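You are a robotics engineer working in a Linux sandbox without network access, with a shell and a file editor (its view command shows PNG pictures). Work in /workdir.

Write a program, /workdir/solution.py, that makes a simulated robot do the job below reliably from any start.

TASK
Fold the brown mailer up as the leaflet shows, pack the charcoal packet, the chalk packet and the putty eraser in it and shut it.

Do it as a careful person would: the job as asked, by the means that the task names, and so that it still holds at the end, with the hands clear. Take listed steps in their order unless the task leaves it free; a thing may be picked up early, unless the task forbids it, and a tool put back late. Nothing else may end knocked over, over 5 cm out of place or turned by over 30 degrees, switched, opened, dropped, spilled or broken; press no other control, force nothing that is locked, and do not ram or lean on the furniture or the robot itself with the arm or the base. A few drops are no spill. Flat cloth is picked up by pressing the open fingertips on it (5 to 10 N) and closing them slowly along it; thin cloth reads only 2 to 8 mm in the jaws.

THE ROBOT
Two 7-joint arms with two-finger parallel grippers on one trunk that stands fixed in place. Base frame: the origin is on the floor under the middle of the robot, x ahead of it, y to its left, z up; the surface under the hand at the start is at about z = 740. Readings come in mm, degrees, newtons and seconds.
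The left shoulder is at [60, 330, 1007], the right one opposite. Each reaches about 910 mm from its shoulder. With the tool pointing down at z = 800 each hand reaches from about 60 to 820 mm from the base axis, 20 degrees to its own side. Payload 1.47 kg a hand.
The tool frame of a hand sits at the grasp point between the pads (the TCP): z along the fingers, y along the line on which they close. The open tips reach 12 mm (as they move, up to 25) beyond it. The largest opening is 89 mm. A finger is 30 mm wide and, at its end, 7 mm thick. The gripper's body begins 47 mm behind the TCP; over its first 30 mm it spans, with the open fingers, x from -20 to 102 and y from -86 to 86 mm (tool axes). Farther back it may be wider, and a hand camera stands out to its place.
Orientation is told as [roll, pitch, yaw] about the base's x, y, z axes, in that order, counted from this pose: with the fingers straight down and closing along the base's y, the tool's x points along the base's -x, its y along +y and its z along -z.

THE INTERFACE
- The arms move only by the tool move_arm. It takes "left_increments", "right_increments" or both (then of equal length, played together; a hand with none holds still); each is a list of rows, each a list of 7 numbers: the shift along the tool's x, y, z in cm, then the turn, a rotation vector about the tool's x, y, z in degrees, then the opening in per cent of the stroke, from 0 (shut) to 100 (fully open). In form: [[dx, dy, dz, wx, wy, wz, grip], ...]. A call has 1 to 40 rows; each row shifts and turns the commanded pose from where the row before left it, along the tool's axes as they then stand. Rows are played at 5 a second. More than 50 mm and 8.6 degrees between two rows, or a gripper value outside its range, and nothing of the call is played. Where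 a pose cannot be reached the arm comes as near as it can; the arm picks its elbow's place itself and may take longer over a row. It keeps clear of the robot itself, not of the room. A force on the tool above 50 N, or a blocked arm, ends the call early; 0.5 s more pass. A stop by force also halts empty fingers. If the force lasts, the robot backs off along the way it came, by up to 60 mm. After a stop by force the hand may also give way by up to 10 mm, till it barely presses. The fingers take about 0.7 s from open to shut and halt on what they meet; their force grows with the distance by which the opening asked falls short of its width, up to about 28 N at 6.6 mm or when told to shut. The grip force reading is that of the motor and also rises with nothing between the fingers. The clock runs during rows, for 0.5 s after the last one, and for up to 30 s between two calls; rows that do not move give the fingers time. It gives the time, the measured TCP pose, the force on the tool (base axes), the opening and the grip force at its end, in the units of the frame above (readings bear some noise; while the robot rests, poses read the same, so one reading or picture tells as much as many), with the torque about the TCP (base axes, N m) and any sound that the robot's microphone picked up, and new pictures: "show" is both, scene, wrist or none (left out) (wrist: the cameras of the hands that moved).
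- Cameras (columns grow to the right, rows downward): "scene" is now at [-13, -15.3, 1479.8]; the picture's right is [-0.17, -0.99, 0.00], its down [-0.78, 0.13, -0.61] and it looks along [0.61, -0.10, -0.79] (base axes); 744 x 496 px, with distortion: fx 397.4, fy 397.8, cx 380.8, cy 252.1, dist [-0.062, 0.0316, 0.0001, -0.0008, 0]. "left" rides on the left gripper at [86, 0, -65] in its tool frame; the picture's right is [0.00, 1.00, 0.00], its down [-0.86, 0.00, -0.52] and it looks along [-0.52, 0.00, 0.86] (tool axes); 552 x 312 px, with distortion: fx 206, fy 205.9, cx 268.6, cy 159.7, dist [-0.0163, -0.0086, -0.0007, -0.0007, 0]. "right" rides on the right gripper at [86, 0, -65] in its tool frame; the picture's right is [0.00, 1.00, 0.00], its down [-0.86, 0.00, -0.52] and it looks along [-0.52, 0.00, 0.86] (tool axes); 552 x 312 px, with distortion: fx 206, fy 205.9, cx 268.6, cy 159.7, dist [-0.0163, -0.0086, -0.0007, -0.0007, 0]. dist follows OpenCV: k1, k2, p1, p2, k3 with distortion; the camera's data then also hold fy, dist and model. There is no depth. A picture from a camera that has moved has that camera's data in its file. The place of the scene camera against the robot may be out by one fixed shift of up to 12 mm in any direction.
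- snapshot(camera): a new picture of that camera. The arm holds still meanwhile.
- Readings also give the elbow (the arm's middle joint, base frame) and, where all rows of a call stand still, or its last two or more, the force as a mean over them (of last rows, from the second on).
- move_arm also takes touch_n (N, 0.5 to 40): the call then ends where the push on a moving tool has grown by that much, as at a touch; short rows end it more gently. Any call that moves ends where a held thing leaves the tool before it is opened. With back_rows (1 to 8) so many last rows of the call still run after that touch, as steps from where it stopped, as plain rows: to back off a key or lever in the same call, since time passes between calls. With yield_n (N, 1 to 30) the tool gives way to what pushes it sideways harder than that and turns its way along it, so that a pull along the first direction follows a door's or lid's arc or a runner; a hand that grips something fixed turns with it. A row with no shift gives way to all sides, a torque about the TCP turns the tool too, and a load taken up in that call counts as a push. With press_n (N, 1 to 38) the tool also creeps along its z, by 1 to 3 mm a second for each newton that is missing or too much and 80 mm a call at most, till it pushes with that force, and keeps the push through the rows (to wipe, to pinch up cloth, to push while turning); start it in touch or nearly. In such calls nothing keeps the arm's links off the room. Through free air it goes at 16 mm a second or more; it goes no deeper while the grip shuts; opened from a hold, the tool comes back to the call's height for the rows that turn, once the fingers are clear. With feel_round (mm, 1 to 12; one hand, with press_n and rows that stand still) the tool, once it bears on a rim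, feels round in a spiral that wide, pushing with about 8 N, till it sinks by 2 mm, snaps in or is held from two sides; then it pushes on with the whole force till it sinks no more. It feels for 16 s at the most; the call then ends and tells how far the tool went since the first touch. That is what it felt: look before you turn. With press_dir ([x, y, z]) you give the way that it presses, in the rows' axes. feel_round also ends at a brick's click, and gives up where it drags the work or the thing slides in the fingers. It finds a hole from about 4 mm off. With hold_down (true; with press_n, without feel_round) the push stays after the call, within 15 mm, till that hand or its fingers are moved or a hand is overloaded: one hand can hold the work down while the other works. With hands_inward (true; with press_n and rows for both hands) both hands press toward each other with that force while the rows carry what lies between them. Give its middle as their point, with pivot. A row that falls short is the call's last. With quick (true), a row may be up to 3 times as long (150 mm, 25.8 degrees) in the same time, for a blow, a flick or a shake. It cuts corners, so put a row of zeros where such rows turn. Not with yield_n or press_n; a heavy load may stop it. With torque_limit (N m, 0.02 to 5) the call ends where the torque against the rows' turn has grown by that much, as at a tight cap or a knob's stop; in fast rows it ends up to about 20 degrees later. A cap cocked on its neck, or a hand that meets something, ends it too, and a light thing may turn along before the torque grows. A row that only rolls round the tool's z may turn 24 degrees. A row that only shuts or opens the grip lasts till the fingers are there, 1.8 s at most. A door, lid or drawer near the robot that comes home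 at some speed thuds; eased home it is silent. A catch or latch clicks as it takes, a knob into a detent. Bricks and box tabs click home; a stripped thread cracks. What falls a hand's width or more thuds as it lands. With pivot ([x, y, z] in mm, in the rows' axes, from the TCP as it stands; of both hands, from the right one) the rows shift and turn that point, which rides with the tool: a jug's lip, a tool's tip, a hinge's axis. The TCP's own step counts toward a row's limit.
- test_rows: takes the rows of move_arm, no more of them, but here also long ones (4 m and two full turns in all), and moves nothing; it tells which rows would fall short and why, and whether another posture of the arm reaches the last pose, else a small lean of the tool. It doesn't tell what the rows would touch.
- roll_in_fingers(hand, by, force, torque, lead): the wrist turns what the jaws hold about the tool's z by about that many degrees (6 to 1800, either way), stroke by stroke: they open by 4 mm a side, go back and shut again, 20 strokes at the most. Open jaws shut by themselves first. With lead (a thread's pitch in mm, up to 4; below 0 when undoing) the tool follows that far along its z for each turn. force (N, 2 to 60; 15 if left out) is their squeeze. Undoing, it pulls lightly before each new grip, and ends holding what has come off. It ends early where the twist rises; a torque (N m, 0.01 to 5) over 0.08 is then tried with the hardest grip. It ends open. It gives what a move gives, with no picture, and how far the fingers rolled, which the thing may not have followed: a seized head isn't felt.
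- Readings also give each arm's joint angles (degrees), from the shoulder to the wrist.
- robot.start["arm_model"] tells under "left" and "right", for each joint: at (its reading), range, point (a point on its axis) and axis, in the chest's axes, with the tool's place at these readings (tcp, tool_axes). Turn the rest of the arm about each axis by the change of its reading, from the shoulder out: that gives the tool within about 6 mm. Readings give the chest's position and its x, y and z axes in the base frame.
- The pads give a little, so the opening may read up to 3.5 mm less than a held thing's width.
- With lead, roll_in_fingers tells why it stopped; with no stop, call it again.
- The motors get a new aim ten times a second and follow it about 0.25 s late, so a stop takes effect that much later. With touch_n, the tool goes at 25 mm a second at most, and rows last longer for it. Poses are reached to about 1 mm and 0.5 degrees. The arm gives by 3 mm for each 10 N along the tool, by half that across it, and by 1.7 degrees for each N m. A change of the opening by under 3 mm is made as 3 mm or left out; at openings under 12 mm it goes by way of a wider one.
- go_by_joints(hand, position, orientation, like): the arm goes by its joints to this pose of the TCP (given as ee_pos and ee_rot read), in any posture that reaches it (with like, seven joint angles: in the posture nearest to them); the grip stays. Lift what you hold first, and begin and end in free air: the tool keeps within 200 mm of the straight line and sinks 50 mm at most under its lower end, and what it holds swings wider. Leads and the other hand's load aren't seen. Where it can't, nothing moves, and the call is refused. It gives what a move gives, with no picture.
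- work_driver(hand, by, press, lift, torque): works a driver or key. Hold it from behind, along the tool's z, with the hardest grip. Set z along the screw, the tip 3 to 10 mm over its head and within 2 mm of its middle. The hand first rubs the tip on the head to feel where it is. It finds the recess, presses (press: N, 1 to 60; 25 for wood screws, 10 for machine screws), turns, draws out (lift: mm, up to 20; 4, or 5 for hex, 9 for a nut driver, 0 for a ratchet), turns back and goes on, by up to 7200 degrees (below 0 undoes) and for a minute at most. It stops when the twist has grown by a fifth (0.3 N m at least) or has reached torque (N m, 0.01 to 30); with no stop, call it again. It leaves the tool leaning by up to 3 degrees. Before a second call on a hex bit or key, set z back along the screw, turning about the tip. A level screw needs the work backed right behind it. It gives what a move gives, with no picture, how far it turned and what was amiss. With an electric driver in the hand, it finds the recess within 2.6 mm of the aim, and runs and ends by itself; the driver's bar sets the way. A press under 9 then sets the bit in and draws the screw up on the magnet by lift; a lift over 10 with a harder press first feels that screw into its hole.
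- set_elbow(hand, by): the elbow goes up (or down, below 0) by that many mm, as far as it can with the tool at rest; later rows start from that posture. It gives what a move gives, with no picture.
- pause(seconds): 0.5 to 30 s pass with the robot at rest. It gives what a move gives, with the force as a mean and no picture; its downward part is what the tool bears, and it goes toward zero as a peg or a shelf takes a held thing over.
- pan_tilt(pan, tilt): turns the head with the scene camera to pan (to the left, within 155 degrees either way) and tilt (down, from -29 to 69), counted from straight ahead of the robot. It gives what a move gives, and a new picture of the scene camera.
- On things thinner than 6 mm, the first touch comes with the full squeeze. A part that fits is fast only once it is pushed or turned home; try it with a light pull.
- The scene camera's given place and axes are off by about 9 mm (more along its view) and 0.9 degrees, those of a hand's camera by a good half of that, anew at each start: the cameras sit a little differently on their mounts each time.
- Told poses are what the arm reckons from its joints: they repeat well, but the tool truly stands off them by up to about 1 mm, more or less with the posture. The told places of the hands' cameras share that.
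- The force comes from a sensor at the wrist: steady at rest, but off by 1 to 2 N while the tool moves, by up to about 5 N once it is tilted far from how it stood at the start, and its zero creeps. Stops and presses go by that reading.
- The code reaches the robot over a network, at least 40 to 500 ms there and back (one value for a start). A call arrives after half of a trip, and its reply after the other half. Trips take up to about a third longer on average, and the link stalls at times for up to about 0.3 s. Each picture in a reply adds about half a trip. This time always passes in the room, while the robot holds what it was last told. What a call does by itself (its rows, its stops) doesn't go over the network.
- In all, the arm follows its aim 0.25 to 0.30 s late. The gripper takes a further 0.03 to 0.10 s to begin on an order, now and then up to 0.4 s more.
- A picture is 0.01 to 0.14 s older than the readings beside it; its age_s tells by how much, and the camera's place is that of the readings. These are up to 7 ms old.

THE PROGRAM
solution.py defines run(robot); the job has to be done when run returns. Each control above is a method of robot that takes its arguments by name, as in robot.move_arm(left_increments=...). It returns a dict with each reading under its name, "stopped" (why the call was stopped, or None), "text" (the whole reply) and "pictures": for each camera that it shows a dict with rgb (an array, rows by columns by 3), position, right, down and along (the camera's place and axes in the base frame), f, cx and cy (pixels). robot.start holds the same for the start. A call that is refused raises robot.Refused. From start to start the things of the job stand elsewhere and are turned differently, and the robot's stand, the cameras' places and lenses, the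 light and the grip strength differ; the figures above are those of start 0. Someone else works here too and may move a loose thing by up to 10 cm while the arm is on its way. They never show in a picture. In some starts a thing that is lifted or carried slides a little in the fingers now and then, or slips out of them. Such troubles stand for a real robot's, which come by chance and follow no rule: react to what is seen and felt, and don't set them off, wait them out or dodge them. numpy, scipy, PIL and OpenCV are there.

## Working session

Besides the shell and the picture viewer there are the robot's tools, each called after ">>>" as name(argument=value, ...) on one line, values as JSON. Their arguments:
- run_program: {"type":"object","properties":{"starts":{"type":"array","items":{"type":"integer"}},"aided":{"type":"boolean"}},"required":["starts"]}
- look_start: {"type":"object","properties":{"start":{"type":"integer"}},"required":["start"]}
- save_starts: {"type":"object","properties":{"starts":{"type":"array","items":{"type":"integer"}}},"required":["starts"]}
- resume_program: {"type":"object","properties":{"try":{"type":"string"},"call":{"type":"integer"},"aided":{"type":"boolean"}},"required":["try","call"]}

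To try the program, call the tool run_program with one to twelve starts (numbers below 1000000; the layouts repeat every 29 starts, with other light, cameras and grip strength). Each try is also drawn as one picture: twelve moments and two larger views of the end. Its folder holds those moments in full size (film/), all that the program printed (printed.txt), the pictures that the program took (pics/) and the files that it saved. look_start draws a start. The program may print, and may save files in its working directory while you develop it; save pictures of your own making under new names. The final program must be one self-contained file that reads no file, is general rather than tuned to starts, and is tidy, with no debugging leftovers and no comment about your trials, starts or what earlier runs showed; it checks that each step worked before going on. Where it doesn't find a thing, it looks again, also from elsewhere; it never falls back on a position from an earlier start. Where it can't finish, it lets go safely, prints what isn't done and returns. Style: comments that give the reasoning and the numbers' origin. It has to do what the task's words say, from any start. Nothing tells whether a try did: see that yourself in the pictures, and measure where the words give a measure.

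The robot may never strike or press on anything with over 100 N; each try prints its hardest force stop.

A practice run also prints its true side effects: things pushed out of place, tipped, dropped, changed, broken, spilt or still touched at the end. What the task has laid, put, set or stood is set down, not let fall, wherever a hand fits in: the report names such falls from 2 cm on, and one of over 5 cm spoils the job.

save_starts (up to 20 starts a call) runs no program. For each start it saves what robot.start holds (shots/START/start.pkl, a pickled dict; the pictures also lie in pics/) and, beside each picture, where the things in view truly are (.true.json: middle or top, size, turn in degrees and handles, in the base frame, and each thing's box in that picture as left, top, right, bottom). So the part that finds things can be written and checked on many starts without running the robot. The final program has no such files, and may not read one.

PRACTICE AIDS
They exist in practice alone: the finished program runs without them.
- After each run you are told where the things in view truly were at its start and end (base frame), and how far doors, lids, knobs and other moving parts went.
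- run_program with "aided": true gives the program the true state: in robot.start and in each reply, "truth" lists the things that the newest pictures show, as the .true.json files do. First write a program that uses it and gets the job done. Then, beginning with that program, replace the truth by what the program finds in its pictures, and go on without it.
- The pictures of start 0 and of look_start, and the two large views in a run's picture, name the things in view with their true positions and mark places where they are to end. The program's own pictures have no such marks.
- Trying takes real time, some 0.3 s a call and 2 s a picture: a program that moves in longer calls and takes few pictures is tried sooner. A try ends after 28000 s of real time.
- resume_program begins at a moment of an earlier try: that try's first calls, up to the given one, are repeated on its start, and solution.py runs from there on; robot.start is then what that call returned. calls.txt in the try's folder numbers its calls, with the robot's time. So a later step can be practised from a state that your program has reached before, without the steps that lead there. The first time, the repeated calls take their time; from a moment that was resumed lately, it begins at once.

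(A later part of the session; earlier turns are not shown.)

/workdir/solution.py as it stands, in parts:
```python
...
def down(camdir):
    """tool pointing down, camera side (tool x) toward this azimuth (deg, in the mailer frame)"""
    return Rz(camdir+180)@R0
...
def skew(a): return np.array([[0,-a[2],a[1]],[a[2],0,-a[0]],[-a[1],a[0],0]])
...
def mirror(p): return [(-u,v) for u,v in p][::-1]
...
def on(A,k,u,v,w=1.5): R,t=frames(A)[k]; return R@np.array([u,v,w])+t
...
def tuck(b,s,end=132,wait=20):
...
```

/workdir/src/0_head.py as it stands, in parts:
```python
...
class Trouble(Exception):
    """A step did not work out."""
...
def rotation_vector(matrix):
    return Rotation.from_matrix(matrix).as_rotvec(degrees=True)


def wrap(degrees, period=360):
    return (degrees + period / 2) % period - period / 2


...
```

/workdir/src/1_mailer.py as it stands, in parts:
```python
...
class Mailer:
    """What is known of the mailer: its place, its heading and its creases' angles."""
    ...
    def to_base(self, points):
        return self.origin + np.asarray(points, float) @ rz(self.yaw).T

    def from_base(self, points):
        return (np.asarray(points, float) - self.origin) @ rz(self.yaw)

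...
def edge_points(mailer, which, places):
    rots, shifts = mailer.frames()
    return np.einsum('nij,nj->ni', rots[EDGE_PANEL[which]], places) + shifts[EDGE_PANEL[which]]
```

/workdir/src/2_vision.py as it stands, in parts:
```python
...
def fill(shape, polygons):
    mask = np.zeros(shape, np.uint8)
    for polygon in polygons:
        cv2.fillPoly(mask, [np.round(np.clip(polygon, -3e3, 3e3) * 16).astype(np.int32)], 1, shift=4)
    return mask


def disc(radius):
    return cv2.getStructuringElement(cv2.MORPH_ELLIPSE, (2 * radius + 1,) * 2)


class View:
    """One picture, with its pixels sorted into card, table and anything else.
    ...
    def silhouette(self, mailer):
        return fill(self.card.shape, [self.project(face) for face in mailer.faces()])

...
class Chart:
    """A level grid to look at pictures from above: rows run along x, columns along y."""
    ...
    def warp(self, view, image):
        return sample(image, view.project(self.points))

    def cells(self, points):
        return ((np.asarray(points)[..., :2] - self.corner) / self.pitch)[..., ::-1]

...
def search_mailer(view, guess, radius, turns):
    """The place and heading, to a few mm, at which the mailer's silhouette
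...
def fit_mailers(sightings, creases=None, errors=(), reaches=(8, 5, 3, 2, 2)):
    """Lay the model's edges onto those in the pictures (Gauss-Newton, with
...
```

View /workdir/v.png

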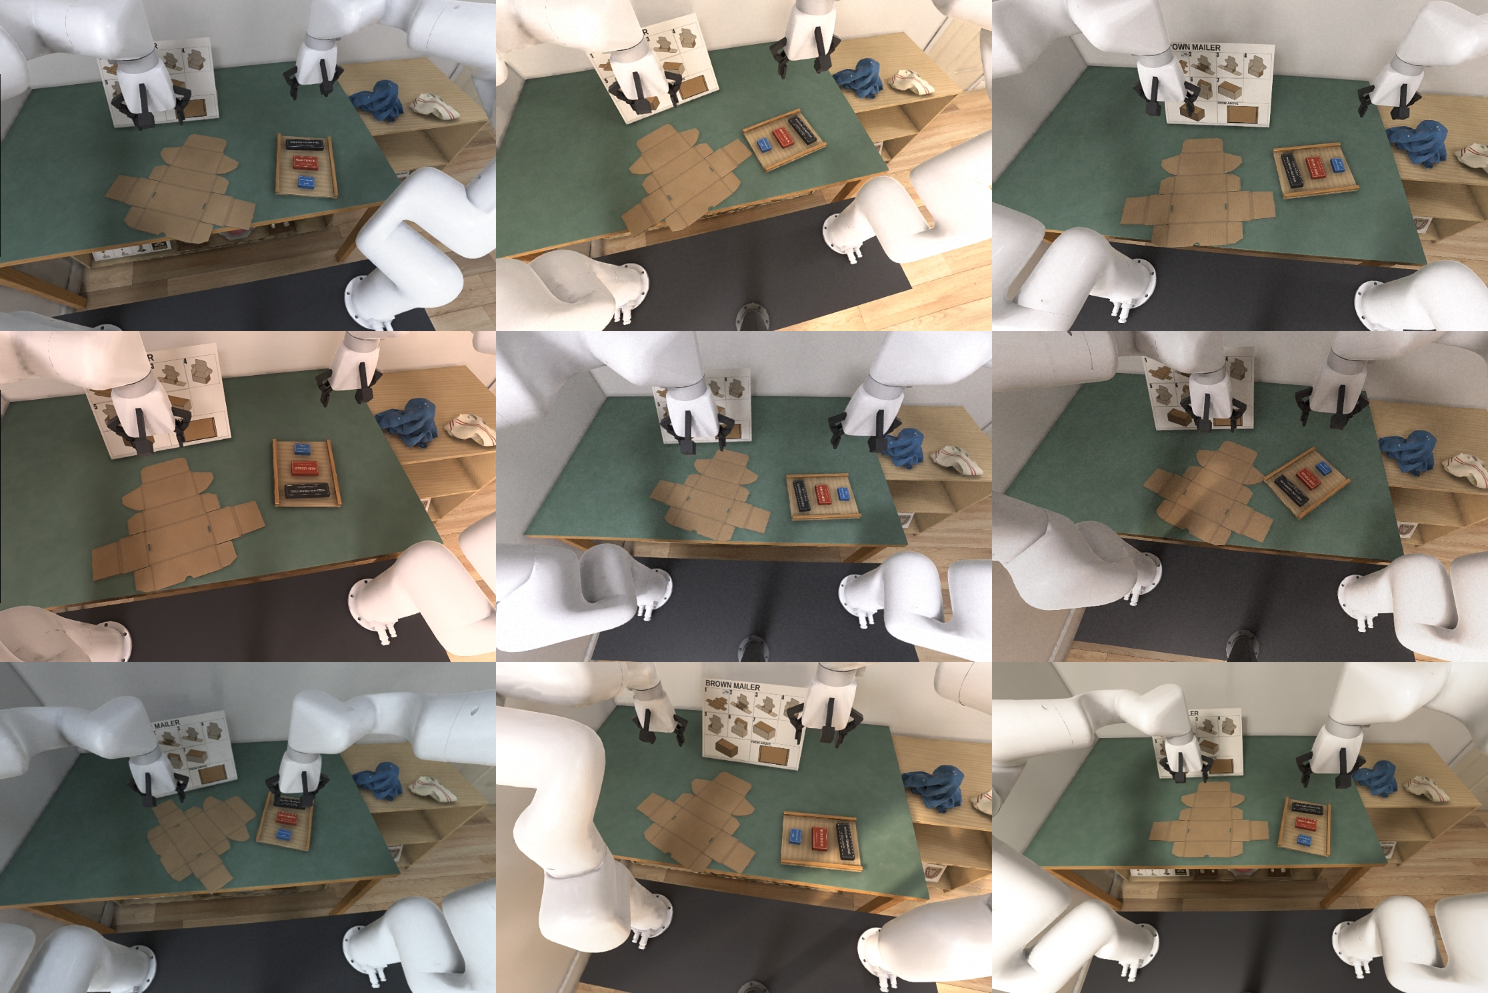

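```bash
cd /workdir && for r in 025 026 028 034 036 049 054 055 057 058 060 061 062; do d=$(ls -d runs/${r}_*); echo "== $d"; sed -n '/^def run/,$p' $d/solution.py | cut -c1-260; done
```

```text
== runs/025_start27
def run(robot):
    b=Bot(robot); b.true_frame(2); b.w['left']=0; b.w['right']=88.9
    prebend(b); front(b); back(b)
== runs/026_start27
def run(robot):
    b=Bot(robot); b.w=dict(left=0,right=88.9); look(b,'start','left'); b.true_frame(2); print(b.c,b.M[0])
    ears(b,-1,wait=10)
== runs/028_start27
def run(robot):
    b=Bot(robot); b.w=dict(left=0,right=88.9); look(b,'start','left'); b.true_frame(False)
    away(b,'right',[(0,0,30),(20,0,120)])
    hold(b,'right',(30,0,3),lean(0,35,180),0,30,up=(60,0,130)); look(b,'held','right'); b.true_frame(False)
    ears(b,-1,wait=10)
== runs/034_start27
def run(robot):
    b=Bot(robot); b.w=dict(left=0,right=0); look(b,'start','left'); b.true_frame(False)
    away(b,'left',(-40,0,90))
    away(b,'right',[(0,0,15),(40,0,80),(120,0,170)]); look(b,'free','left'); b.true_frame(False)
    ear_pinch(b,-1); b.true_frame(False)
    ears(b,1,dict(F=90,B=90),wait=10)
== runs/036_start27
def run(robot):
    b=Bot(robot); b.w=dict(left=0,right=0); look(b,'start','right','left'); b.true_frame(False)
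    A=dict(F=81,B=76); back_ear(b,1,A); front_ear(b,1,A,(72,29)); b.log('','left'); b.true_frame(False)
    away(b,'right',(20,0,70))
    side_lift(b,1); b.log('','left'); b.true_frame(False); side_raise(b,1); side_roll(b,1); b.log('','left')
== runs/049_start27
def run(robot):
    b=Bot(robot); b.w=dict(left=0,right=0); look(b,'start','right','left'); b.true_frame(False)
    s=1; h='right'; P=lambda t,a:b.P(mp(t,s),mir(Rx(15)@Ry(a)@down(-90),s),0,(0,s*6,0))
    place(b,h,P([280,0,100],45))
    p,Q=b.meas('left'); p0=p-[0,0,4]
    b.go(left=(p+[0,0,70],Q,0),right=P([275,0,48],45),step=10); look(b,'up','left')
    b.go(right=P([222,0,48],45),step=15)
    b.go(left=(p0,Q,0),step=8); look(b,'down','left','right')
    pt=lambda o,t,i,r:on(dict(RO=o,RT=t,RI=i),'RI',173+r,0,0)
    for o in (40,60,80,90):
        b.go(right=P(pt(o,5,5,np.interp(o,[20,60,90],[55,50,25])),np.interp(o,[30,60,90],[45,35,20])),step=10); look(b,f'{o}',h)
    for t in (20,35,50):
        b.go(right=P(pt(90,t,10,25),30),step=4); look(b,f't{t}',h)
== runs/054_start27
def run(robot):
    b=Bot(robot); b.w=dict(left=0,right=0); look(b,'start','right','left'); b.true_frame(False)
    h='right'; R=Rx(15)@down(-90); P=lambda w,o,uo=94.7:b.P([uo-max(o,9.2)/2,2,w],R,o)
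    L=lambda:look(b,f'{b.last["right_grip_width"]} {b.last["right_grip_force"]}',h)
    for o in (9.5,12.5,16,20,30):
        b.go(right=P(23,o),step=2); L()
    for o in (14,10.5,0):
        b.go(right=P(23,o),step=2); L()
    b.go(right=P(23,40,105),step=2); L()
== runs/055_start27
def run(robot):
    b=Bot(robot); b.w=dict(left=0,right=40); look(b,'start','right','left'); b.true_frame(False)
    R=Rx(15)@down(-90); b.go(right=[b.P([90,2,23],R,25),b.P([90,2,23],R,0),b.P([90,2,23],R,0)],step=3)
    b.go(left=(*b.cmd['left'],24)); away(b,'left',[(0,0,90),(-80,0,120)]); look(b,'free','right'); b.true_frame(False)
    side2(b,-1)
    print([k for k in b.last])
    away(b,'left',[(0,0,90),(-120,0,140)]); b.go(right=(*b.cmd['right'],30)); away(b,'right',[(0,0,90),(120,0,140)]); look(b,'free','right')
== runs/057_start27
def run(robot):
    b=Bot(robot); b.w=dict(left=30,right=30); look(b,'start','right','left'); b.true_frame(False)
    b.goods={k:t for k,t in b.T().items() if 'packet' in k or 'eraser' in k}
    pack(b)
== runs/058_start27
def run(robot):
    b=Bot(robot); look(b,'start'); b.true_frame(False); print(b.c); b.w=dict(left=30,right=48)
    away(b,'right',[(60,-20,30)])
    rel=wall_pinch(b,1); b.true_frame(False); print(b.c)
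    tuck(b,-1)
    wing(b,-1)
    rel(); look(b,'end')
== runs/060_start27
def run(robot):
    b=Bot(robot); look(b,'start'); b.true_frame(False); print(b.c); b.w=dict(left=0,right=22)
    wing(b,1)
    s=-1; R=mir(Rx(25)@down(-90),s); z=R[:,2]; t=np.array([s*90,-16,52]); P=lambda d,o:b.P(t-z*d,R,o)
    b.go(left=[P(0,22),P(0,22),P(50,22),b.P(t-z*100+[s*40,-30,0],R,22),b.P(t-z*100+[s*150,-30,0],R,22)],step=15); look(b,'end'); b.true_frame(False)
    away(b,'right',[(30,0,120)])
    shut(b,1)
== runs/061_start27
def run(robot):
    b=Bot(robot); look(b,'start'); b.true_frame(False); print(b.c); b.w=dict(left=22,right=0)
    away(b,'right',[(100,0,60)])
    shut(b,-1)
== runs/062_start27
def run(robot):
    b=Bot(robot); look(b,'start'); b.true_frame(False); print(b.c); b.w=dict(left=robot.start['left_grip_width'],right=0); print(b.w)
    shut2(b,-1)
    b.last=b.r.pause(seconds=10); look(b,'later')
```

```bash
cd /workdir && python3 - <<'E'
import json,pickle,numpy as np
for s in range(29):
    T={}
    for c in ['scene','left','right']:
        for t in json.load(open(f'shots/{s}/pics/000_{c}.true.json'))['things']: T[t['name']]=t
    st=pickle.load(open(f'shots/{s}/start.pkl','rb'))
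    if s==0: print([k for k in T if 'mailer ' not in k]); print([k for k in st])
    m=T['brown mailer']; b=T.get('goods board',{}); l=[t for k,t in T.items() if 'leaf' in k]
    print(s,'M',m['centre'][:2],m['yaw'],'B',b.get('centre',[0,0])[:2],b.get('yaw'),'L',[(t['centre'][:2],t['yaw']) for t in l],np.round(st['left_ee_pos']).astype(int),np.round(st['right_ee_pos']).astype(int))
E
```

```text
['brown mailer', 'charcoal packet', 'chalk packet', 'putty eraser', 'goods board']
['stopped', 'text', 'time', 'left_ee_pos', 'left_ee_rot', 'left_contact_force', 'left_ft_torque', 'left_grip_width', 'left_grip_force', 'left_joint angles', 'left_elbow', 'right_ee_pos', 'right_ee_rot', 'right_contact_force', 'right_ft_torque', 'right_grip_width', 'right_grip_force', 'right_joint angles', 'right_elbow', 'chest position', 'chest axes', 'head pan, tilt', 'pictures', 'arm_model']
0 M [448.0, 146.0] -114.0 B [518.0, -294.0] -105.0 L [] [ 483  120 1048] [ 590 -293  996]
1 M [404.0, 183.0] -67.0 B [390.0, -219.0] 175.0 L [] [ 424  186 1042] [ 425 -184 1006]
2 M [452.0, 164.0] -75.0 B [475.0, -261.0] 73.0 L [] [ 381   89 1062] [ 384 -259 1056]
3 M [498.0, 285.0] -61.0 B [553.0, -235.0] -119.0 L [] [ 569  347 1001] [ 560 -255  984]
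4 M [362.0, 104.0] -87.0 B [486.0, -300.0] -157.0 L [] [ 454   91 1050] [ 449 -359  999]
5 M [346.0, 113.0] -64.0 B [451.0, -258.0] -168.0 L [] [ 444  132 1029] [ 423 -251 1082]
6 M [393.0, 208.0] -116.0 B [523.0, -141.0] 179.0 L [] [470 253 986] [ 440 -140 1019]
7 M [299.0, 194.0] -82.0 B [479.0, -185.0] 12.0 L [([759.0, 194.0], -88.0)] [ 468  258 1002] [ 550 -331  966]
8 M [349.0, 205.0] -59.0 B [423.0, -210.0] 73.0 L [] [484 213 981] [ 439 -147  994]
9 M [319.0, 148.0] -80.0 B [489.0, -260.0] 80.0 L [] [ 444  131 1001] [ 546 -343  979]
10 M [463.0, 54.0] -63.0 B [605.0, -339.0] -51.0 L [] [ 390   37 1048] [ 413 -338 1022]
11 M [302.0, 156.0] -81.0 B [490.0, -184.0] 101.0 L [([767.0, 168.0], -89.0)] [526 237 981] [ 550 -330  980]
12 M [378.0, 192.0] -107.0 B [424.0, -257.0] 3.0 L [] [ 366  140 1082] [ 389 -250 1074]
13 M [516.0, 257.0] -101.0 B [627.0, -132.0] 132.0 L [] [ 412  211 1032] [ 439 -146  990]
14 M [368.0, 105.0] -100.0 B [525.0, -269.0] -83.0 L [] [ 386   67 1083] [ 467 -251  976]
15 M [439.0, 296.0] -55.0 B [0, 0] None L [] [475 245 988] [ 381  -92 1083]
16 M [440.0, 212.0] -86.0 B [553.0, -261.0] -139.0 L [] [448 118 977] [ 493 -271  998]
17 M [324.0, 181.0] -110.0 B [452.0, -181.0] 42.0 L [] [443 136 998] [ 438 -151 1048]
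18 M [382.0, 70.0] -107.0 B [558.0, -265.0] -9.0 L [] [ 445  126 1005] [ 433 -313 1021]
19 M [357.0, 189.0] -72.0 B [488.0, -283.0] 3.0 L [] [450 106 999] [ 395 -241 1053]
20 M [491.0, 218.0] -146.0 B [554.0, -181.0] -108.0 L [] [484 225 979] [ 436 -157  993]
21 M [482.0, 220.0] -105.0 B [0, 0] None L [] [473 248 972] [ 426 -180 1002]
22 M [462.0, 188.0] -93.0 B [0, 0] None L [] [ 431  169 1032] [ 407 -220 1076]
23 M [370.0, 294.0] -114.0 B [386.0, -159.0] -178.0 L [] [550 376 978] [ 486  -80 1075]
24 M [396.0, 29.0] -105.0 B [0, 0] None L [] [461  39 992] [ 417 -296 1059]
25 M [437.0, 282.0] -56.0 B [578.0, -164.0] -138.0 L [] [ 386  254 1057] [ 453  -94 1045]
26 M [328.0, 266.0] -90.0 B [378.0, -210.0] -142.0 L [] [ 423  188 1019] [ 451 -105  993]
27 M [489.0, 147.0] -90.0 B [0, 0] None L [] [542 183 979] [ 411 -212 1082]
28 M [435.0, 245.0] -113.0 B [615.0, -228.0] 113.0 L [] [ 364  146 1083] [ 431 -170 1011]
```

```bash
cd /workdir && cat runs/*/printed.txt | grep -E '^   (>|resume)' | sed -E 's/-?[0-9]+(\.[0-9]+)?/N/g' | sort | uniq -c | sort -rn | cut -c1-330 | head -40; grep -l test_rows runs/*/solution.py | head -3; python3 -c "
import pickle;s=pickle.load(open('shots/0/start.pkl','rb'));print(s['text'][:1500]);print({k:(v if k!='rgb' else 0) for k,v in s['pictures']['left'].items()})"
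```

```text
     19    > stops so far: N, the hardest at N N
      9    > stopped in row N (right hand): the force on the tool passed its limit at N N (the readings are from after the stop); the commanded pose is now the measured one
      9    > stopped in row N (right hand): the force on the tool changed
      8    > right hand out of reach, approached as far as the arm can: row N (row N: the arm would meet the robot's body; short by N mm and N degrees)
      6    > right hand out of reach, approached as far as the arm can: row N (row N: joint N, N at its end (N is at the shoulder); short by N mm and N degrees)
      5    resume N stopped in row N (right hand): the held thing left the tool;
      4    > the right wrist leant on something, up to N N
      4    > stopped in row N (left hand): the force on the tool changed 
      3    > right hand out of reach, approached as far as the arm can: row N (row N: joint N at its end (N is at the shoulder); short by N mm and N degrees)
      2    resume N stopped in row N (left hand): the held thing left the tool; 
      2    > stopped in row N (right hand): the held thing left the tool; the commanded pose is now the measured one
      2    > stopped in row N (right hand): the force on the tool change
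      2    > right hand out of reach, approached as far as the arm can: row N (row N: the arm is stretched; short by N mm and N degrees)
      2    > left hand out of reach, approached as far as the arm can: row N (row N: joint N, N at its end (N is at the shoulder); short by N mm and N degrees)
      2    > heard: click
      1    > stopped in row N (right hand): the force on the tool changed by as much as was asked; the commanded pose now lies on the row's line, as far along as the tool got
      1    > stopped in row N (left hand): the force on the tool changed by as much as was asked; the commanded pose now lies on the row's line, as far along as the tool got
      1    > stopped (right hand): the held thing left the tool; the commanded pose is now the measured one
time: 0.0
left_ee_pos: [482.8, 120.4, 1047.7]
left_ee_rot: [0.0, 0.0, 0.0]
left_contact_force: [0.0, 0.0, 0.0]
left_ft_torque: [0.0, 0.0, 0.0]
left_grip_width: 88.8
left_grip_force: 0.1
left_joint angles: [24.0, -1.4, 2.3, 105.3, 0.1, 76.2, -153.7]
left_elbow: [99.9, 309.9, 1300.9]
right_ee_pos: [589.5, -292.6, 996.2]
right_ee_rot: [0.0, 0.0, 0.0]
right_contact_force: [0.0, 0.0, 0.0]
right_ft_torque: [0.0, 0.0, 0.0]
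right_grip_width: 88.8
right_grip_force: 0.0
right_joint angles: [-59.7, 37.8, 84.2, 96.7, -38.1, 81.2, -150.2]
right_elbow: [198.1, -462.0, 1235.0]
chest position: [0.0, 0.1, 1007.1]
chest axes: [[1.0, 0.0004, 0.0], [-0.0004, 1.0, 0.0], [0.0, 0.0, 1.0]]
head pan, tilt: [-9.8, 52.1]
{'position': array([ 396.5,  119.7, 1112.8]), 'right': array([-0.   ,  1.   , -0.001]), 'down': array([8.560e-01, 5.000e-04, 5.171e-01]), 'along': array([ 0.5171, -0.0009, -0.856 ]), 'f': 206.0, 'cx': 268.6, 'cy': 159.7, 'fy': 205.9, 'dist': array([-0.0163, -0.0086, -0.0007, -0.0007,  0.    ]), 'model': 'radial', 'age_s': 0.036, 'rgb': 0}
```

```bash
cd /workdir && cat > dev/load.py <<'E'
import glob,pickle,json,numpy as np
np.set_printoptions(precision=1,suppress=True,linewidth=200)
for f in sorted(glob.glob('/workdir/src/*.py')): exec(compile(open(f).read(),f,'exec'))
def shot(s):
    T={}
    for c in ['scene','left','right']:
        for t in json.load(open(f'/workdir/shots/{s}/pics/000_{c}.true.json'))['things']: T[t['name']]=t
    return pickle.load(open(f'/workdir/shots/{s}/start.pkl','rb')),T
def pic(path):
    d=json.load(open(path.replace('.png','.json'))); d={k:(np.array(v) if isinstance(v,list) else v) for k,v in d.items()}; d['rgb']=cv2.imread(path)[...,::-1]; return d
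E
python3 - <<'E'
exec(open('dev/load.py').read())
ims=[]
for s in range(29):
    st,T=shot(s); v=View(st['pictures']['scene'],np.zeros(6))
    ch=Chart((500,100,740),np.array([500,1000]),5); g=(ch.warp(v,v.table)>.5).astype(np.uint8); g=cv2.morphologyEx(g,cv2.MORPH_OPEN,disc(3))
    P=ch.points[g>0]; m=T['brown mailer']
    print(s,m['foot_top_z'][0],P[:,:2].min(0),P[:,:2].max(0),m['centre'][:2],end=' | ' if s%2==0 else '\n')
    if s in(0,3,10,20): ims.append(ch.warp(v,v.rgb)[::-1,::-1,::-1])
cv2.imwrite('v.png',cv2.resize(np.vstack([np.hstack(ims[:2]),np.hstack(ims[2:])]),None,fx=1.5,fy=1.5))
E
cat runs/063_start27/pics/*.json | head -c 700
```

```text
0 740.0 [ 345 -600] [995 845] [448.0, 146.0] | 1 740.0 [ 220 -580] [995 880] [404.0, 183.0]
2 740.0 [ 280 -595] [995 850] [452.0, 164.0] | 3 740.0 [ 275 -570] [995 850] [498.0, 285.0]
4 740.0 [ 175 -615] [995 810] [362.0, 104.0] | 5 740.0 [ 245 -605] [995 815] [346.0, 113.0]
6 740.0 [ 240 -495] [995 910] [393.0, 208.0] | 7 740.0 [ 165 -510] [995 960] [299.0, 194.0]
8 740.0 [ 245 -495] [995 960] [349.0, 205.0] | 9 740.0 [ 165 -605] [995 835] [319.0, 148.0]
10 740.0 [ 325 -650] [995 775] [463.0, 54.0] | 11 740.0 [ 190 -560] [995 910] [302.0, 156.0]
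12 740.0 [ 230 -550] [995 835] [378.0, 192.0] | 13 740.0 [ 330 -435] [ 995 1000] [516.0, 257.0]
14 740.0 [ 225 -600] [995 810] [368.0, 105.0] | 15 740.0 [ 265 -555] [995 850] [439.0, 296.0]
16 740.0 [ 300 -570] [995 895] [440.0, 212.0] | 17 740.0 [ 190 -485] [995 960] [324.0, 181.0]
18 740.0 [ 280 -580] [995 830] [382.0, 70.0] | 19 740.0 [ 180 -585] [995 845] [357.0, 189.0]
20 740.0 [ 265 -555] [995 905] [491.0, 218.0] | 21 740.0 [ 340 -525] [995 925] [482.0, 220.0]
22 740.0 [ 300 -595] [995 855] [462.0, 188.0] | 23 740.0 [ 235 -500] [995 900] [370.0, 294.0]
24 740.0 [ 230 -640] [995 775] [396.0, 29.0] | 25 740.0 [ 290 -490] [995 940] [437.0, 282.0]
26 740.0 [ 175 -480] [995 930] [328.0, 266.0] | 27 740.0 [ 340 -540] [995 865] [489.0, 147.0]
28 740.0 [ 330 -550] [995 885] [435.0, 245.0] | {"position": [522.1, -127.5, 1024.2], "right": [0.9756, -0.2193, -0.0001], "down": [-0.2079, -0.9246, -0.3194], "along": [0.0699, 0.3117, -0.9476], "f": 206.0, "cx": 268.6, "cy": 159.7, "fy": 205.9, "dist": [-0.0163, -0.0086, -0.0007, -0.0007, 0], "model": "radial", "age_s": 0.029}{"position": [-16.2, -1.0, 1474.8], "right": [-0.0123, -0.9999, 0.0], "down": [-0.8225, 0.0101, -0.5687], "along": [0.5686, -0.007, -0.8226], "f": 327.4, "cx": 380.8, "cy": 252.1, "fy": 327.8, "dist": [-0.062, 0.0316, 0.0001, -0.0008, 0], "model": "radial", "age_s": 0.028}{"position": [522.1, -127.5, 1024.2], "right": [0.9756, -0.2193, -0.0001], "down": [-0.2078, -0.9246, -0.3194], "along": [0.0699, 0.3117, -0.9476[ WARN:0@1.043] global loadsave.cpp:1063 imwrite_ Unsupported depth image for selected encoder is fallbacked to CV_8U.
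```

View /workdir/v.png

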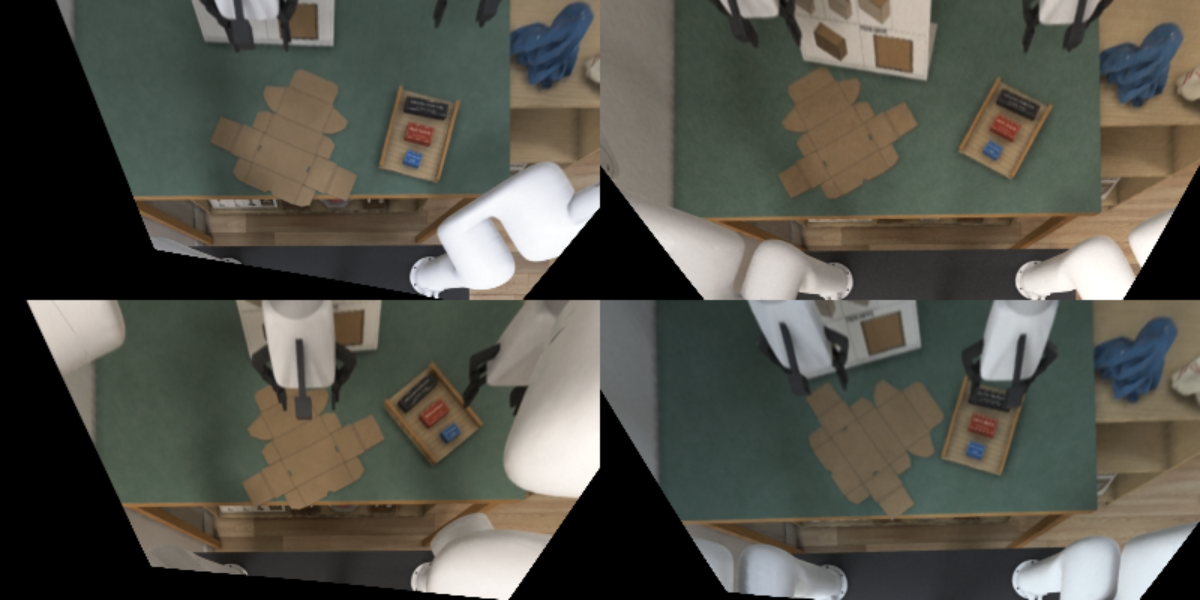

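```bash
cd /workdir && cat > src/3_arms.py <<'E'
# ------------------------------------------------------------------- the arms

Pose = namedtuple('Pose', 'position axes opening')  # of the TCP, in the base frame
WIDE = 88.9  # the largest opening


def tip_reach(opening):
    """How far the fingertips lie beyond the TCP. The fingers swing on links of
    55 mm, which gives the stated 12 mm when open and 25 mm at most."""
    return np.sqrt(55 ** 2 - (opening / 2 - 9) ** 2) - 29.9


class Chain:
    """One arm's joints (in radians), to choose a posture before a stroke.

    The last joint cannot turn past 175 degrees, and most strokes run close to
    that stop. So the elbow has to be placed for the whole stroke beforehand."""

    def __init__(self, start, name, side):
        model = start['arm_model'][name]
        chest, middle = np.array(start['chest axes']).T, np.array(start['chest position'])
        self.side = side
        self.zero, self.limits = np.radians(model['at']), np.radians(model['range'])
        self.points = np.array(model['point']) @ chest.T + middle
        self.axes = np.array(model['axis']) @ chest.T
        self.axes /= np.linalg.norm(self.axes, axis=1, keepdims=True)
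        self.skews = np.array([skew(axis) for axis in self.axes])
        self.tcp, self.tool = chest @ model['tcp'] + middle, chest @ np.array(model['tool_axes']).T

    def forward(self, joints):
        """The tool's place and axes, and each joint's place and axis."""
        change = (joints - self.zero)[:, None, None]
        turns = np.eye(3) + np.sin(change) * self.skews + (1 - np.cos(change)) * self.skews @ self.skews
        rot, shift, points, axes = np.eye(3), np.zeros(3), np.empty((7, 3)), np.empty((7, 3))
        for i in range(7):
            points[i], axes[i] = rot @ self.points[i] + shift, rot @ self.axes[i]
            rot = rot @ turns[i]
            shift = points[i] - rot @ self.points[i]
        return rot @ self.tcp + shift, rot @ self.tool, points, axes

    def solve(self, pose, joints):
        """The joints for a pose, by the shortest way from those given (or None)."""
        for _ in range(30):
            position, tool, points, axes = self.forward(joints)
            # 300 mm count as one radian.
            miss = np.r_[(pose.position - position) / 300, np.radians(rotation_vector(pose.axes @ tool.T))]
            if np.abs(miss).max() < 2e-3:
                return joints
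            slopes = np.vstack([np.cross(axes, position - points).T / 300, axes.T])
            step = slopes.T @ np.linalg.solve(slopes @ slopes.T + 1e-3 * np.eye(6), miss)
            joints = joints + step * min(1, 0.5 / np.abs(step).max())
        return None

    def strain(self, joints):
        """Least with the elbow raised and 45 degrees outward, where it hides nothing
        and meets nothing, the joints far from their stops, and shoulder and wrist bent."""
        _, _, points, _ = self.forward(joints)
        line = points[4] - points[0]
        line /= np.linalg.norm(line)
        elbow, up = points[3] - points[0], UP - line * line[2]
        swivel = np.degrees(np.arctan2(elbow @ np.cross(line, up) * self.side, elbow @ up))
        room = np.degrees(np.minimum(joints - self.limits[:, 0], self.limits[:, 1] - joints))
        shoulder, wrist = np.degrees(joints[[1, 5]])
        return (((swivel - 45) / 25) ** 2 + (np.maximum(35 - room, 0) ** 2).sum() / 200
                + (max(20 - shoulder, 0) / 20) ** 2 + (max(25 - wrist, 0) / 20) ** 2
                + 100 * (room.min() < 1))

    def postures(self, path, now):
        """Postures for the path's first pose, the easiest for the whole path first."""
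        seeds = np.random.default_rng(0).uniform((-110, 15, -120, 50, -120, 30, -175),
                                                 (110, 90, 120, 140, 120, 130, 175), (60, 7))
        found = []
        for seed in np.radians(seeds):
            first = self.solve(path[0], seed)
            if first is None:
                continue
            first = np.radians(wrap(np.degrees(first)))
            if any(np.abs(first - other).max() < 0.15 for _, other in found):
                continue
            joints, worst = first, self.strain(first)
            for pose in path[1:]:
                joints = self.solve(pose, joints) if worst < 100 else None
                if joints is None:
                    worst += 50
                    break
                worst = max(worst, self.strain(joints))
            found.append((worst + 0.05 * np.abs(first - now).sum(), first))
        return [np.degrees(joints) for _, joints in sorted(found, key=lambda entry: entry[0])]


class Hand:
    """One hand. It takes places in the mailer's frame, mirrored if it is the left."""

    def __init__(self, cell, side):
        self.cell, self.side = cell, side
        self.name = 'right' if side == RIGHT else 'left'
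        self.mirror = np.array([side, 1., 1.])
        self.chain = Chain(cell.robot.start, self.name, side)
        self.aim = self.measured()  # the commanded pose, from which the next rows count

    def reading(self, name):
        return np.array(self.cell.reply[f'{self.name}_{name}'], float)

    def measured(self):
        axes = Rotation.from_euler('xyz', self.reading('ee_rot'), degrees=True).as_matrix()
        return Pose(self.reading('ee_pos'), axes @ TOOL_DOWN, float(self.reading('grip_width')))

    def sync(self):
        """Count from where the tool is, after it has been pushed off its aim."""
        self.aim = self.measured()._replace(opening=self.aim.opening)

    def pose(self, tip, axes, opening=0., point=(0, 0, 0), frame=None):
        """The pose that brings a point of the fingers (in the tool's axes, from
        the middle between the tips) to the place tip."""
        frame = frame or self.cell.mailer
        flip = np.array([1, self.side, 1])  # keeps the mirrored axes right-handed
        axes = rz(frame.yaw) @ (self.mirror[:, None] * axes * flip)
        lever = np.multiply(point, flip) + (0, 0, tip_reach(opening))
        return Pose(frame.to_base(self.mirror * tip) - axes @ lever, axes, opening)

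    def tip(self):
        position, axes, opening = self.measured()
        return self.mirror * self.cell.mailer.from_base(position + axes[:, 2] * tip_reach(opening))

    def force(self):
        return self.mirror * (self.reading('contact_force') @ rz(self.cell.mailer.yaw))

    def shifted(self, shift, pose=None):
        pose = pose or self.aim
        return pose._replace(position=pose.position + rz(self.cell.mailer.yaw) @ (self.mirror * shift))

    def counts(self, way, step, degrees=8):
        """How many rows each leg of the way needs."""
        return [int(np.ceil(max(1, np.linalg.norm(b.position - a.position) / step - 1e-6,
                                np.linalg.norm(rotation_vector(a.axes.T @ b.axes)) / degrees - 1e-6)))
                for a, b in zip([self.aim, *way], way)]

    def rows(self, way, counts):
        rows = []
        for a, b, count in zip([self.aim, *way], way, counts):
            spin = rotation_vector(a.axes.T @ b.axes) / count
            for i in range(count):
                axes = a.axes @ Rotation.from_rotvec(spin * i, degrees=True).as_matrix()
                opening = a.opening + (b.opening - a.opening) * (i + 1) / count
                rows.append([float(x) for x in (*(b.position - a.position) @ axes / count / 10, *spin,
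                                                np.clip(opening / WIDE * 100, 0, 100))])
        return rows

    def go(self, *way, step=30, **options):
        """Straight lines through the poses, at 5 * step mm a second."""
        return self.cell.move({self: way}, step, **options)

    def grip(self, opening):
        """Set the fingers; the two further rows give them time."""
        self.go(*[self.aim._replace(opening=opening)] * 3)
        return float(self.reading('grip_width'))

    def press(self, newtons):
        """Push straight down and keep pushing. Sideways strain would later drag
        the card along, so the aim gives way to it (the arm yields 0.7 mm per N)."""
        options = dict(press_n=newtons, hold_down=True, press_dir=(-UP @ self.aim.axes).tolist())
        self.go(*[self.aim] * 6, **options)
        for _ in range(2):
            sideways = self.force() * (1, 1, 0)
            if np.linalg.norm(sideways) > 2.5:
                self.go(*[self.shifted(0.7 * sideways)] * 4, **options)

    def resting(self, axes, opening):
        """Beside the mailer and above the goods: room to turn the hand any way."""
        mailer = self.cell.mailer
        x, y, z = mailer.origin
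        tip = np.array([np.clip(x - 40, 380, 440), y - 250 * self.side, z + 190])
        return Pose(tip - axes[:, 2] * tip_reach(opening), axes, opening)

    def withdraw(self, *shifts):
        """Leave the card by these shifts from where the hand is, then go to rest."""
        self.sync()
        way = [self.shifted(shift) for shift in shifts]
        if way:
            self.go(*way, step=20)
        self.go(self.resting(self.aim.axes, self.aim.opening), step=45, strict=False)

    def swing(self, pose, path=()):
        """Go to a pose in free air by the joints, in a posture that suits the path after it."""
        if abs(pose.opening - self.aim.opening) > 1:
            self.grip(pose.opening)
        robot = self.cell.robot
        turn_angles = Rotation.from_matrix(pose.axes @ TOOL_DOWN).as_euler('xyz', degrees=True)
        for joints in self.chain.postures([pose, *path], np.radians(self.reading('joint angles')))[:5]:
            try:
                self.cell.call('go_by_joints', hand=self.name, position=pose.position.tolist(),
                               orientation=turn_angles.tolist(), like=joints.tolist())
            except robot.Refused:
                continue
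            self.sync()
            if not path or self.gets_through(path):
                return
        raise Trouble(f'the {self.name} arm finds no posture for its next stroke')

    def gets_through(self, path):
        rows = self.rows(path, [1] * len(path))
        answer = self.cell.robot.test_rows(**{f'{self.name}_increments': rows})
        return 'out of reach' not in answer['text']

    def prepare(self, *path):
        """Turn the resting hand for a stroke through these poses."""
        self.swing(self.resting(path[0].axes, path[0].opening), path)


class Cell:
    """The robot, its latest readings, and what it knows of its cameras and the mailer."""

    def __init__(self, robot):
        self.robot, self.reply = robot, robot.start
        self.hands = {side: Hand(self, side) for side in (RIGHT, LEFT)}
        self.errors = {camera: np.zeros(6) for camera in ('scene', 'right', 'left')}
        self.mailer = None
        self.room = None
        self.clicks = 0

    def call(self, control, **arguments):
        self.reply = getattr(self.robot, control)(**arguments)
        self.clicks += bool(re.search(r'heard:.*click', self.reply['text']))
        return self.reply

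    def wait(self, seconds):
        self.call('pause', seconds=seconds)

    def view(self, camera):
        return View(self.call('snapshot', camera=camera)['pictures'][camera], self.errors[camera])

    def move(self, ways, step=30, strict=True, **options):
        """Move one hand, or both in step. Tells whether a touch ended the move."""
        while True:
            counts = np.max([hand.counts(way, step) for hand, way in ways.items()], axis=0)
            rows = {hand: hand.rows(way, counts) for hand, way in ways.items()}
            for first in range(0, counts.sum(), 40):  # a call takes 40 rows
                reply = self.call('move_arm', **options, **{
                    f'{hand.name}_increments': rows[hand][first:first + 40] for hand in ways})
                stop, short = reply['stopped'] or '', 'out of reach' in reply['text']
                if stop or short:
                    break
            row = re.search(r'stopped in row (\d+)', reply['text'])
            done = min(first + (int(row[1]) if row else 40), counts.sum())
            for hand, way in ways.items():
                hand.aim = way[-1]._replace(opening=rows[hand][done - 1][6] / 100 * WIDE)
                if stop or short or 'press_n' in options:
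                    hand.sync()
            if 'left the tool' not in stop:
                break
            # Card that springs off a finger ends a call as a lost thing does: go on.
            leg = np.searchsorted(np.cumsum(counts), done)
            ways = {hand: way[leg:] for hand, way in ways.items()}
        touched = 'as was asked' in stop
        if strict and (short or stop and not touched):
            raise Trouble(stop or 'a pose was out of reach')
        return touched


E
cat > src/4_survey.py <<'E'
# ---------------------------------------------- finding and placing the mailer

TABLE = 740.  # the stated height of the table; a touch refines it
# How far a camera may sit off its stated place (mm) and axes (degrees), as stated.
UNSURE = {'scene': (12, 0.7), 'right': (4, 0.5), 'left': (4, 0.5)}


def mismatch(view, mailer):
    """The share of the mailer's silhouette in which the picture shows table.
    A hand in the way does not count, as it is not green."""
    inside = cv2.erode(view.silhouette(mailer), disc(2)) > 0
    return view.table[inside].mean() if inside.any() else 0.


def agrees(fit, views):
    return fit.count >= 40 and fit.spread < 0.6 and mismatch(views[0], fit.mailers[0]) < 0.04


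def look(cell, creases=None, cameras=('scene', 'right', 'left')):
    """Bring the mailer's place up to date, and these creases (name: how unsure)."""
    for attempt in range(3):
        views = [cell.view(camera) for camera in cameras]
        fit = fit_mailers([(cell.mailer, views)], creases)
        if not agrees(fit, views):
            # Somebody may have moved it, by up to 10 cm.
            guess = search_mailer(views[0], cell.mailer, 140, np.arange(-45, 46, 3))
            fit = fit_mailers([(guess, views)], creases)
        if agrees(fit, views):
            cell.mailer = fit.mailers[0]
            return fit
    raise Trouble('the mailer is not where or as it should be')


def find_blank(cell):
    """Search the table for the flat blank; turn the head further if it is not there."""
    for pan in (5, 30, -20):
        cell.call('pan_tilt', pan=pan, tilt=58)
        view = cell.view('scene')
        anywhere = Mailer((*(rz(pan) @ (430, 100, 0))[:2], TABLE), 0)
        guess = search_mailer(view, anywhere, 400, np.arange(0, 360, 4))
        view.error[:] = 0
        fit = fit_mailers([(guess, [view])], errors=[(view.error, UNSURE['scene'])])
        if agrees(fit, [view]):
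            cell.mailer = fit.mailers[0]
            cell.mailer.yaw = wrap(cell.mailer.yaw)
            return view
    raise Trouble('no flat mailer in sight')


def calibrate(cell):
    """Learn how the three cameras really sit, with the blank as the target: a
    hand camera's error turns with the hand, the blank does not. Gives the scene views."""
    x, y, z = cell.mailer.origin
    frame = Mailer((np.clip(x, 380, 470), np.clip(y, 60, 220), z), -90)
    views, scenes = [], []
    for tip, camera in (((135, 50, 150), 90), ((135, -30, 130), -90), ((190, -20, 190), 0)):
        for hand in cell.hands.values():
            hand.swing(hand.pose(tip, down(camera), WIDE, frame=frame))
        views += [cell.view(hand.name) for hand in cell.hands.values()]
        scenes.append(cell.view('scene'))
    for error in cell.errors.values():
        error[:] = 0
    # Until then the scene camera may be 35 mm out, so the hands' cameras go first.
    guess = search_mailer(views[-1], cell.mailer, 140, np.arange(-45, 46, 3))
    errors = [(cell.errors[camera], unsure) for camera, unsure in UNSURE.items()]
    guess = fit_mailers([(guess, views)], errors=errors[1:], reaches=(14, 10, 6, 3)).mailers[0]
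    fit = fit_mailers([(guess, views + scenes)], errors=errors, reaches=(14, 10, 6, 3, 2, 2))
    cell.mailer = fit.mailers[0]
    if fit.spread > 0.5 or max(mismatch(view, cell.mailer) for view in views + scenes) > 0.04:
        raise Trouble('the pictures of the blank do not agree')
    return scenes


class Room:
    """How far each place on the table is from its edge and from the things on it."""

    def __init__(self, views, mailer):
        self.chart = Chart((550, 150, mailer.origin[2]), np.array([450, 750]), 4)
        # Free is what any picture shows as table or blank; the arms moved in between.
        free = np.any([self.chart.warp(view, view.table | (view.silhouette(mailer) > 0)) > 0.5
                       for view in views], axis=0).astype(np.uint8)
        free = cv2.morphologyEx(free, cv2.MORPH_CLOSE, disc(2))
        green = np.any([self.chart.warp(view, view.table) > 0.5 for view in views], axis=0)
        green = cv2.morphologyEx(green.astype(np.uint8), cv2.MORPH_OPEN, disc(4))
        _, labels, stats, _ = cv2.connectedComponentsWithStats(green)
        top = (labels > 0) & (stats[labels, cv2.CC_STAT_AREA] > stats[1:, cv2.CC_STAT_AREA].max() / 5)
        top = fill(free.shape, [cv2.convexHull(cv2.findNonZero(top.astype(np.uint8)))[:, 0]])
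        things = cv2.morphologyEx(cv2.erode(top, disc(3)) & (1 - free), cv2.MORPH_OPEN, disc(3))
        self.from_edge, self.from_things = (self.depth(mask) for mask in (top, 1 - things))

    def depth(self, mask):
        inside, outside = (cv2.distanceTransform(m, cv2.DIST_L2, 5) for m in (mask, 1 - mask))
        return (inside - outside) * self.chart.pitch

    def least(self, distances, places, points):
        """For each place (x, y, yaw) of the mailer, the least distance at these points of it."""
        angles = np.radians(places[:, 2:])
        spots = places[:, :1] + 1j * places[:, 1:2] + np.exp(1j * angles) * (np.array(points) @ (1, 1j))
        columns, rows = np.round(self.chart.cells(np.stack([spots.real, spots.imag], -1))).astype(int).T
        return distances[rows.clip(0, len(distances) - 1), columns.clip(0, distances.shape[1] - 1)].min(0)

    def best_place(self, wish, on_table, clear):
        """The place nearest the wish (x, y) that has the points on_table on the table,
        and the points clear 15 mm from other things. A missing mm weighs 10 of distance."""
        places = np.stack(np.meshgrid(np.arange(300, 560, 5.), np.arange(0, 340, 5.),
                                      np.arange(-110, -69, 5.)), -1).reshape(-1, 3)
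        cost = (np.linalg.norm((places - (*wish, -90)) * (1, 1, 8), axis=1)
                + 10 * np.maximum(8 - self.least(self.from_edge, places, on_table), 0)
                + 10 * np.maximum(15 - self.least(self.from_things, places, clear), 0))
        return places[cost.argmin()]

    def route(self, start, end, outline):
        """Places from start to end, by the one detour that best keeps the outline off other things."""
        detours = np.stack(np.meshgrid(np.arange(-80, 81, 20.), np.arange(-80, 81, 20.),
                                       np.array([-0.4, 0, 0.4]) * (end - start)[2]), -1).reshape(-1, 3)
        share = np.linspace(0, 1, 9)[1:, None]
        routes = start + share * (end - start) + (1 - np.abs(2 * share - 1)) * detours[:, None]
        gaps = self.least(self.from_things, routes.reshape(-1, 3), outline).reshape(len(routes), -1)
        cost = np.linalg.norm(detours, axis=1) + 5 * np.maximum(12 - gaps, 0).sum(1)
        return routes[cost.argmin()]


def outline_of(mailer):
    """The rim of the panels that lie flat, as points (u, v)."""
    points = mailer.from_base(edge_points(mailer, slice(None), EDGE_PLACE))
    return points[points[:, 2] < 25, :2][::3]


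def slide(cell, target, spot):
    """Drag the mailer to the target (x, y, yaw) under two fingertips, pressed on
    its side flaps at u = +-spot: they grip the card better than the table does."""
    hands, axes = cell.hands.values(), down(180)
    for attempt in range(4):
        here = np.array([*cell.mailer.origin[:2], cell.mailer.yaw])
        if np.linalg.norm(target[:2] - here[:2]) < 8 and abs(target[2] - here[2]) < 2.5:
            break

        def way(hand):
            route = cell.room.route(np.array([*cell.mailer.origin[:2], cell.mailer.yaw]), target,
                                    outline_of(cell.mailer))
            return [hand.pose((spot, 0, hand.tip()[2] if pressed else CARD), axes,
                              frame=Mailer((x, y, cell.mailer.origin[2]), yaw)) for x, y, yaw in route]

        pressed = False
        for hand in hands:
            hand.prepare(hand.pose((spot, 0, 110), axes), hand.pose((spot, 0, CARD), axes), *way(hand)[3::4])
        cell.move({hand: [hand.pose((spot, 0, 110), axes), hand.pose((spot, 0, 40), axes)] for hand in hands})
        look(cell)
        cell.move({hand: [hand.pose((spot, 0, 40), axes), hand.pose((spot, 0, CARD + 1), axes)]
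                   for hand in hands}, 10)
        cell.move({hand: [hand.aim] * 6 for hand in hands}, press_n=8)
        pressed = True
        cell.move({hand: way(hand) for hand in hands}, 8, press_n=8)
        cell.mailer.origin[:2], cell.mailer.yaw = target[:2], target[2]
        cell.move({hand: [hand.shifted((0, 0, 20)), hand.shifted((0, 0, 110))] for hand in hands}, 20)
        look(cell)
        for hand in hands:
            hand.withdraw()


def survey(cell):
    """Clear the view, find the blank, calibrate on it and lay it square to the robot."""
    for hand in cell.hands.values():
        hand.swing(Pose(np.array([380., 60 - 480 * hand.side, TABLE + 260]), down(0), WIDE))
    for attempt in range(3):
        try:
            scenes = [find_blank(cell), *calibrate(cell)]
            break
        except Trouble:
            if attempt == 2:
                raise
    cell.room = Room(scenes, cell.mailer)
    outline = outline_of(cell.mailer)
    # A fingertip has to stand before the front wall, and a hand has to pass behind the tuck.
    target = cell.room.best_place((450, 120), [*outline, (30, -142)],
                                  [*outline, *((u, 305) for u in range(-200, 81, 40))])
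    slide(cell, target, 130)


E
cat > dev/hook.py <<'E'

# ======================================================= DEV ONLY (not in the final file)
import pickle,time,traceback
np.set_printoptions(precision=1,suppress=True,linewidth=220)
PIV={'back wall':(0,51.5),'front wall':(0,-51.5),'left outer wall':(-93.2,0),'right outer wall':(93.2,0)}
KEY={'back wall':'back','front wall':'front','lid':'lid','tuck flap':'tuck'}
for _n,_s in(('right',1),('left',-1)):
    for _a,_b in(('outer wall','outer'),('wall top','top'),('inner wall','inner'),('back ear','back ear'),('front ear','front ear'),('lid wing','wing')): KEY[f'{_n} {_a}']=(_b,_s)
def short(k): return k[0].upper() if isinstance(k,str) else 'RL'[k[1]<0]+''.join(w[0] for w in k[0].split())
DEV=dict(n=0,T={},quiet=False,t0=time.time())
def truth_mailer():
    T=DEV['T']
    if 'brown mailer' not in T: return None
    m=T['brown mailer']; ang={KEY[k]:T[k]['now'] for k in KEY if k in T}
    P=[(p,T[k]['pivot'][:2]) for k,p in PIV.items() if k in T]+[((0,0),m['centre'][:2])]
    A,B=np.array([p[0] for p in P],float),np.array([p[1] for p in P],float); a=A-A.mean(0); b=B-B.mean(0)
    yaw=np.degrees(np.arctan2((a[:,0]*b[:,1]-a[:,1]*b[:,0]).sum(),(a*b).sum())) if len(A)>2 else m['yaw']
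    return Mailer([*(B.mean(0)-rz(yaw)[:2,:2]@A.mean(0)),740.],yaw,ang)
def angs(A): return ' '.join(f'{short(k)}{v:.0f}' for k,v in A.items() if abs(v)>=1.5)
def log(cell,tag,*hands):
    t=truth_mailer()
    print(f"[{DEV['n']}] {tag}",*[f'{h.name[0]}{h.tip()}F{h.force()}' for h in hands],(angs(t.angles)+f" d{cell.mailer.from_base(t.origin)[:2]} {wrap(t.yaw-cell.mailer.yaw):.1f}") if t and cell.mailer else '')
class Spy:
    def __init__(s,r): s.r=r; s.start=r.start; s.Refused=r.Refused
    def __getattr__(s,k):
        def f(**a):
            DEV['n']+=1
            try: rep=getattr(s.r,k)(**a)
            except s.r.Refused as e: print('   refused',k,str(e)[:150]); raise
            if 'truth' in rep and rep.get('pictures') and 'scene' in rep['pictures']: DEV['T']={t['name'].replace('brown mailer ',''):t for t in rep['truth']}
            for l in rep['text'].split('\n'):
                if not l.startswith(('time:','left_','right_','chest','head pan','left joints allow','right joints allow','stops so far')) and 'as was asked' not in l and not (k=='test_rows' and OKTEXT in l): print(f"   >{DEV['n']}",k[:4],l[:230])
            return rep
        return f
OKTEXT='@@'
_look=look
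def look(cell,*a,**k):
    try: fit=_look(cell,*a,**k)
    except Trouble: log(cell,'LOOK FAILED'); raise
    t=truth_mailer(); bad=' '.join(f'{short(n)}~{cell.mailer.angles[n]:.0f}' for n in fit.sigma if n not in('x','y','yaw') and t and abs(cell.mailer.angles[n]-t.angles.get(n,0))>3)
    if not DEV['quiet']: log(cell,f'look n{fit.count} s{fit.spread:.2f} {bad} |')
    return fit
def save(cell,tag):
    pickle.dump(dict(n=DEV['n'],errors=cell.errors,mailer=(cell.mailer.origin,cell.mailer.yaw,cell.mailer.angles),room=cell.room and {k:(vars(v) if k=='chart' else v) for k,v in vars(cell.room).items()},aims={s:tuple(h.aim) for s,h in cell.hands.items()}),open(f'state_{tag}.pkl','wb'))
    print(f"== {tag} done at call {DEV['n']} t={cell.reply['time']:.0f}s real={time.time()-DEV['t0']:.0f}s")
def load(robot,path):
    if 'arm_model' not in robot.start: robot.start['arm_model']=pickle.load(open('/workdir/shots/27/start.pkl','rb'))['arm_model']
    cell=Cell(Spy(robot)); d=pickle.load(open(f'/workdir/runs/{path}.pkl','rb')); DEV['n']=d['n']
    cell.errors=d['errors']; cell.mailer=Mailer(*d['mailer']); cell.room=Room.__new__(Room); vars(cell.room).update(d['room']); c=Chart.__new__(Chart); vars(c).update(d['room']['chart']); cell.room.chart=c
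    for s,h in cell.hands.items(): h.aim=Pose(*d['aims'][s])
    return cell
E
cat > b.sh <<'E'
#!/bin/bash
# ./b.sh <<E def run... E  : dev build;  ./b.sh final : final build
cd /workdir
if [ "$1" = final ]; then cat src/*.py > solution.py; else cat src/*.py dev/hook.py - > solution.py; fi
python3 -m py_compile solution.py && rm -rf __pycache__
E
chmod +x b.sh; ./b.sh <<'E'
_slide=slide
def slide(cell,target,spot):
    cell.view('scene'); log(cell,f'calibrated {cell.errors} target {target}')
    r=cell.room; cv2.imwrite('room.png',np.dstack([np.clip(r.from_edge+128,0,255),np.clip(r.from_things*4,0,255),(r.from_edge>0)*100.])[::-1,::-1].astype(np.uint8))
    _slide(cell,target,spot)
def run(robot):
    cell=Cell(Spy(robot))
    survey(cell); save(cell,'survey')
E
```

```text
(no output)
```

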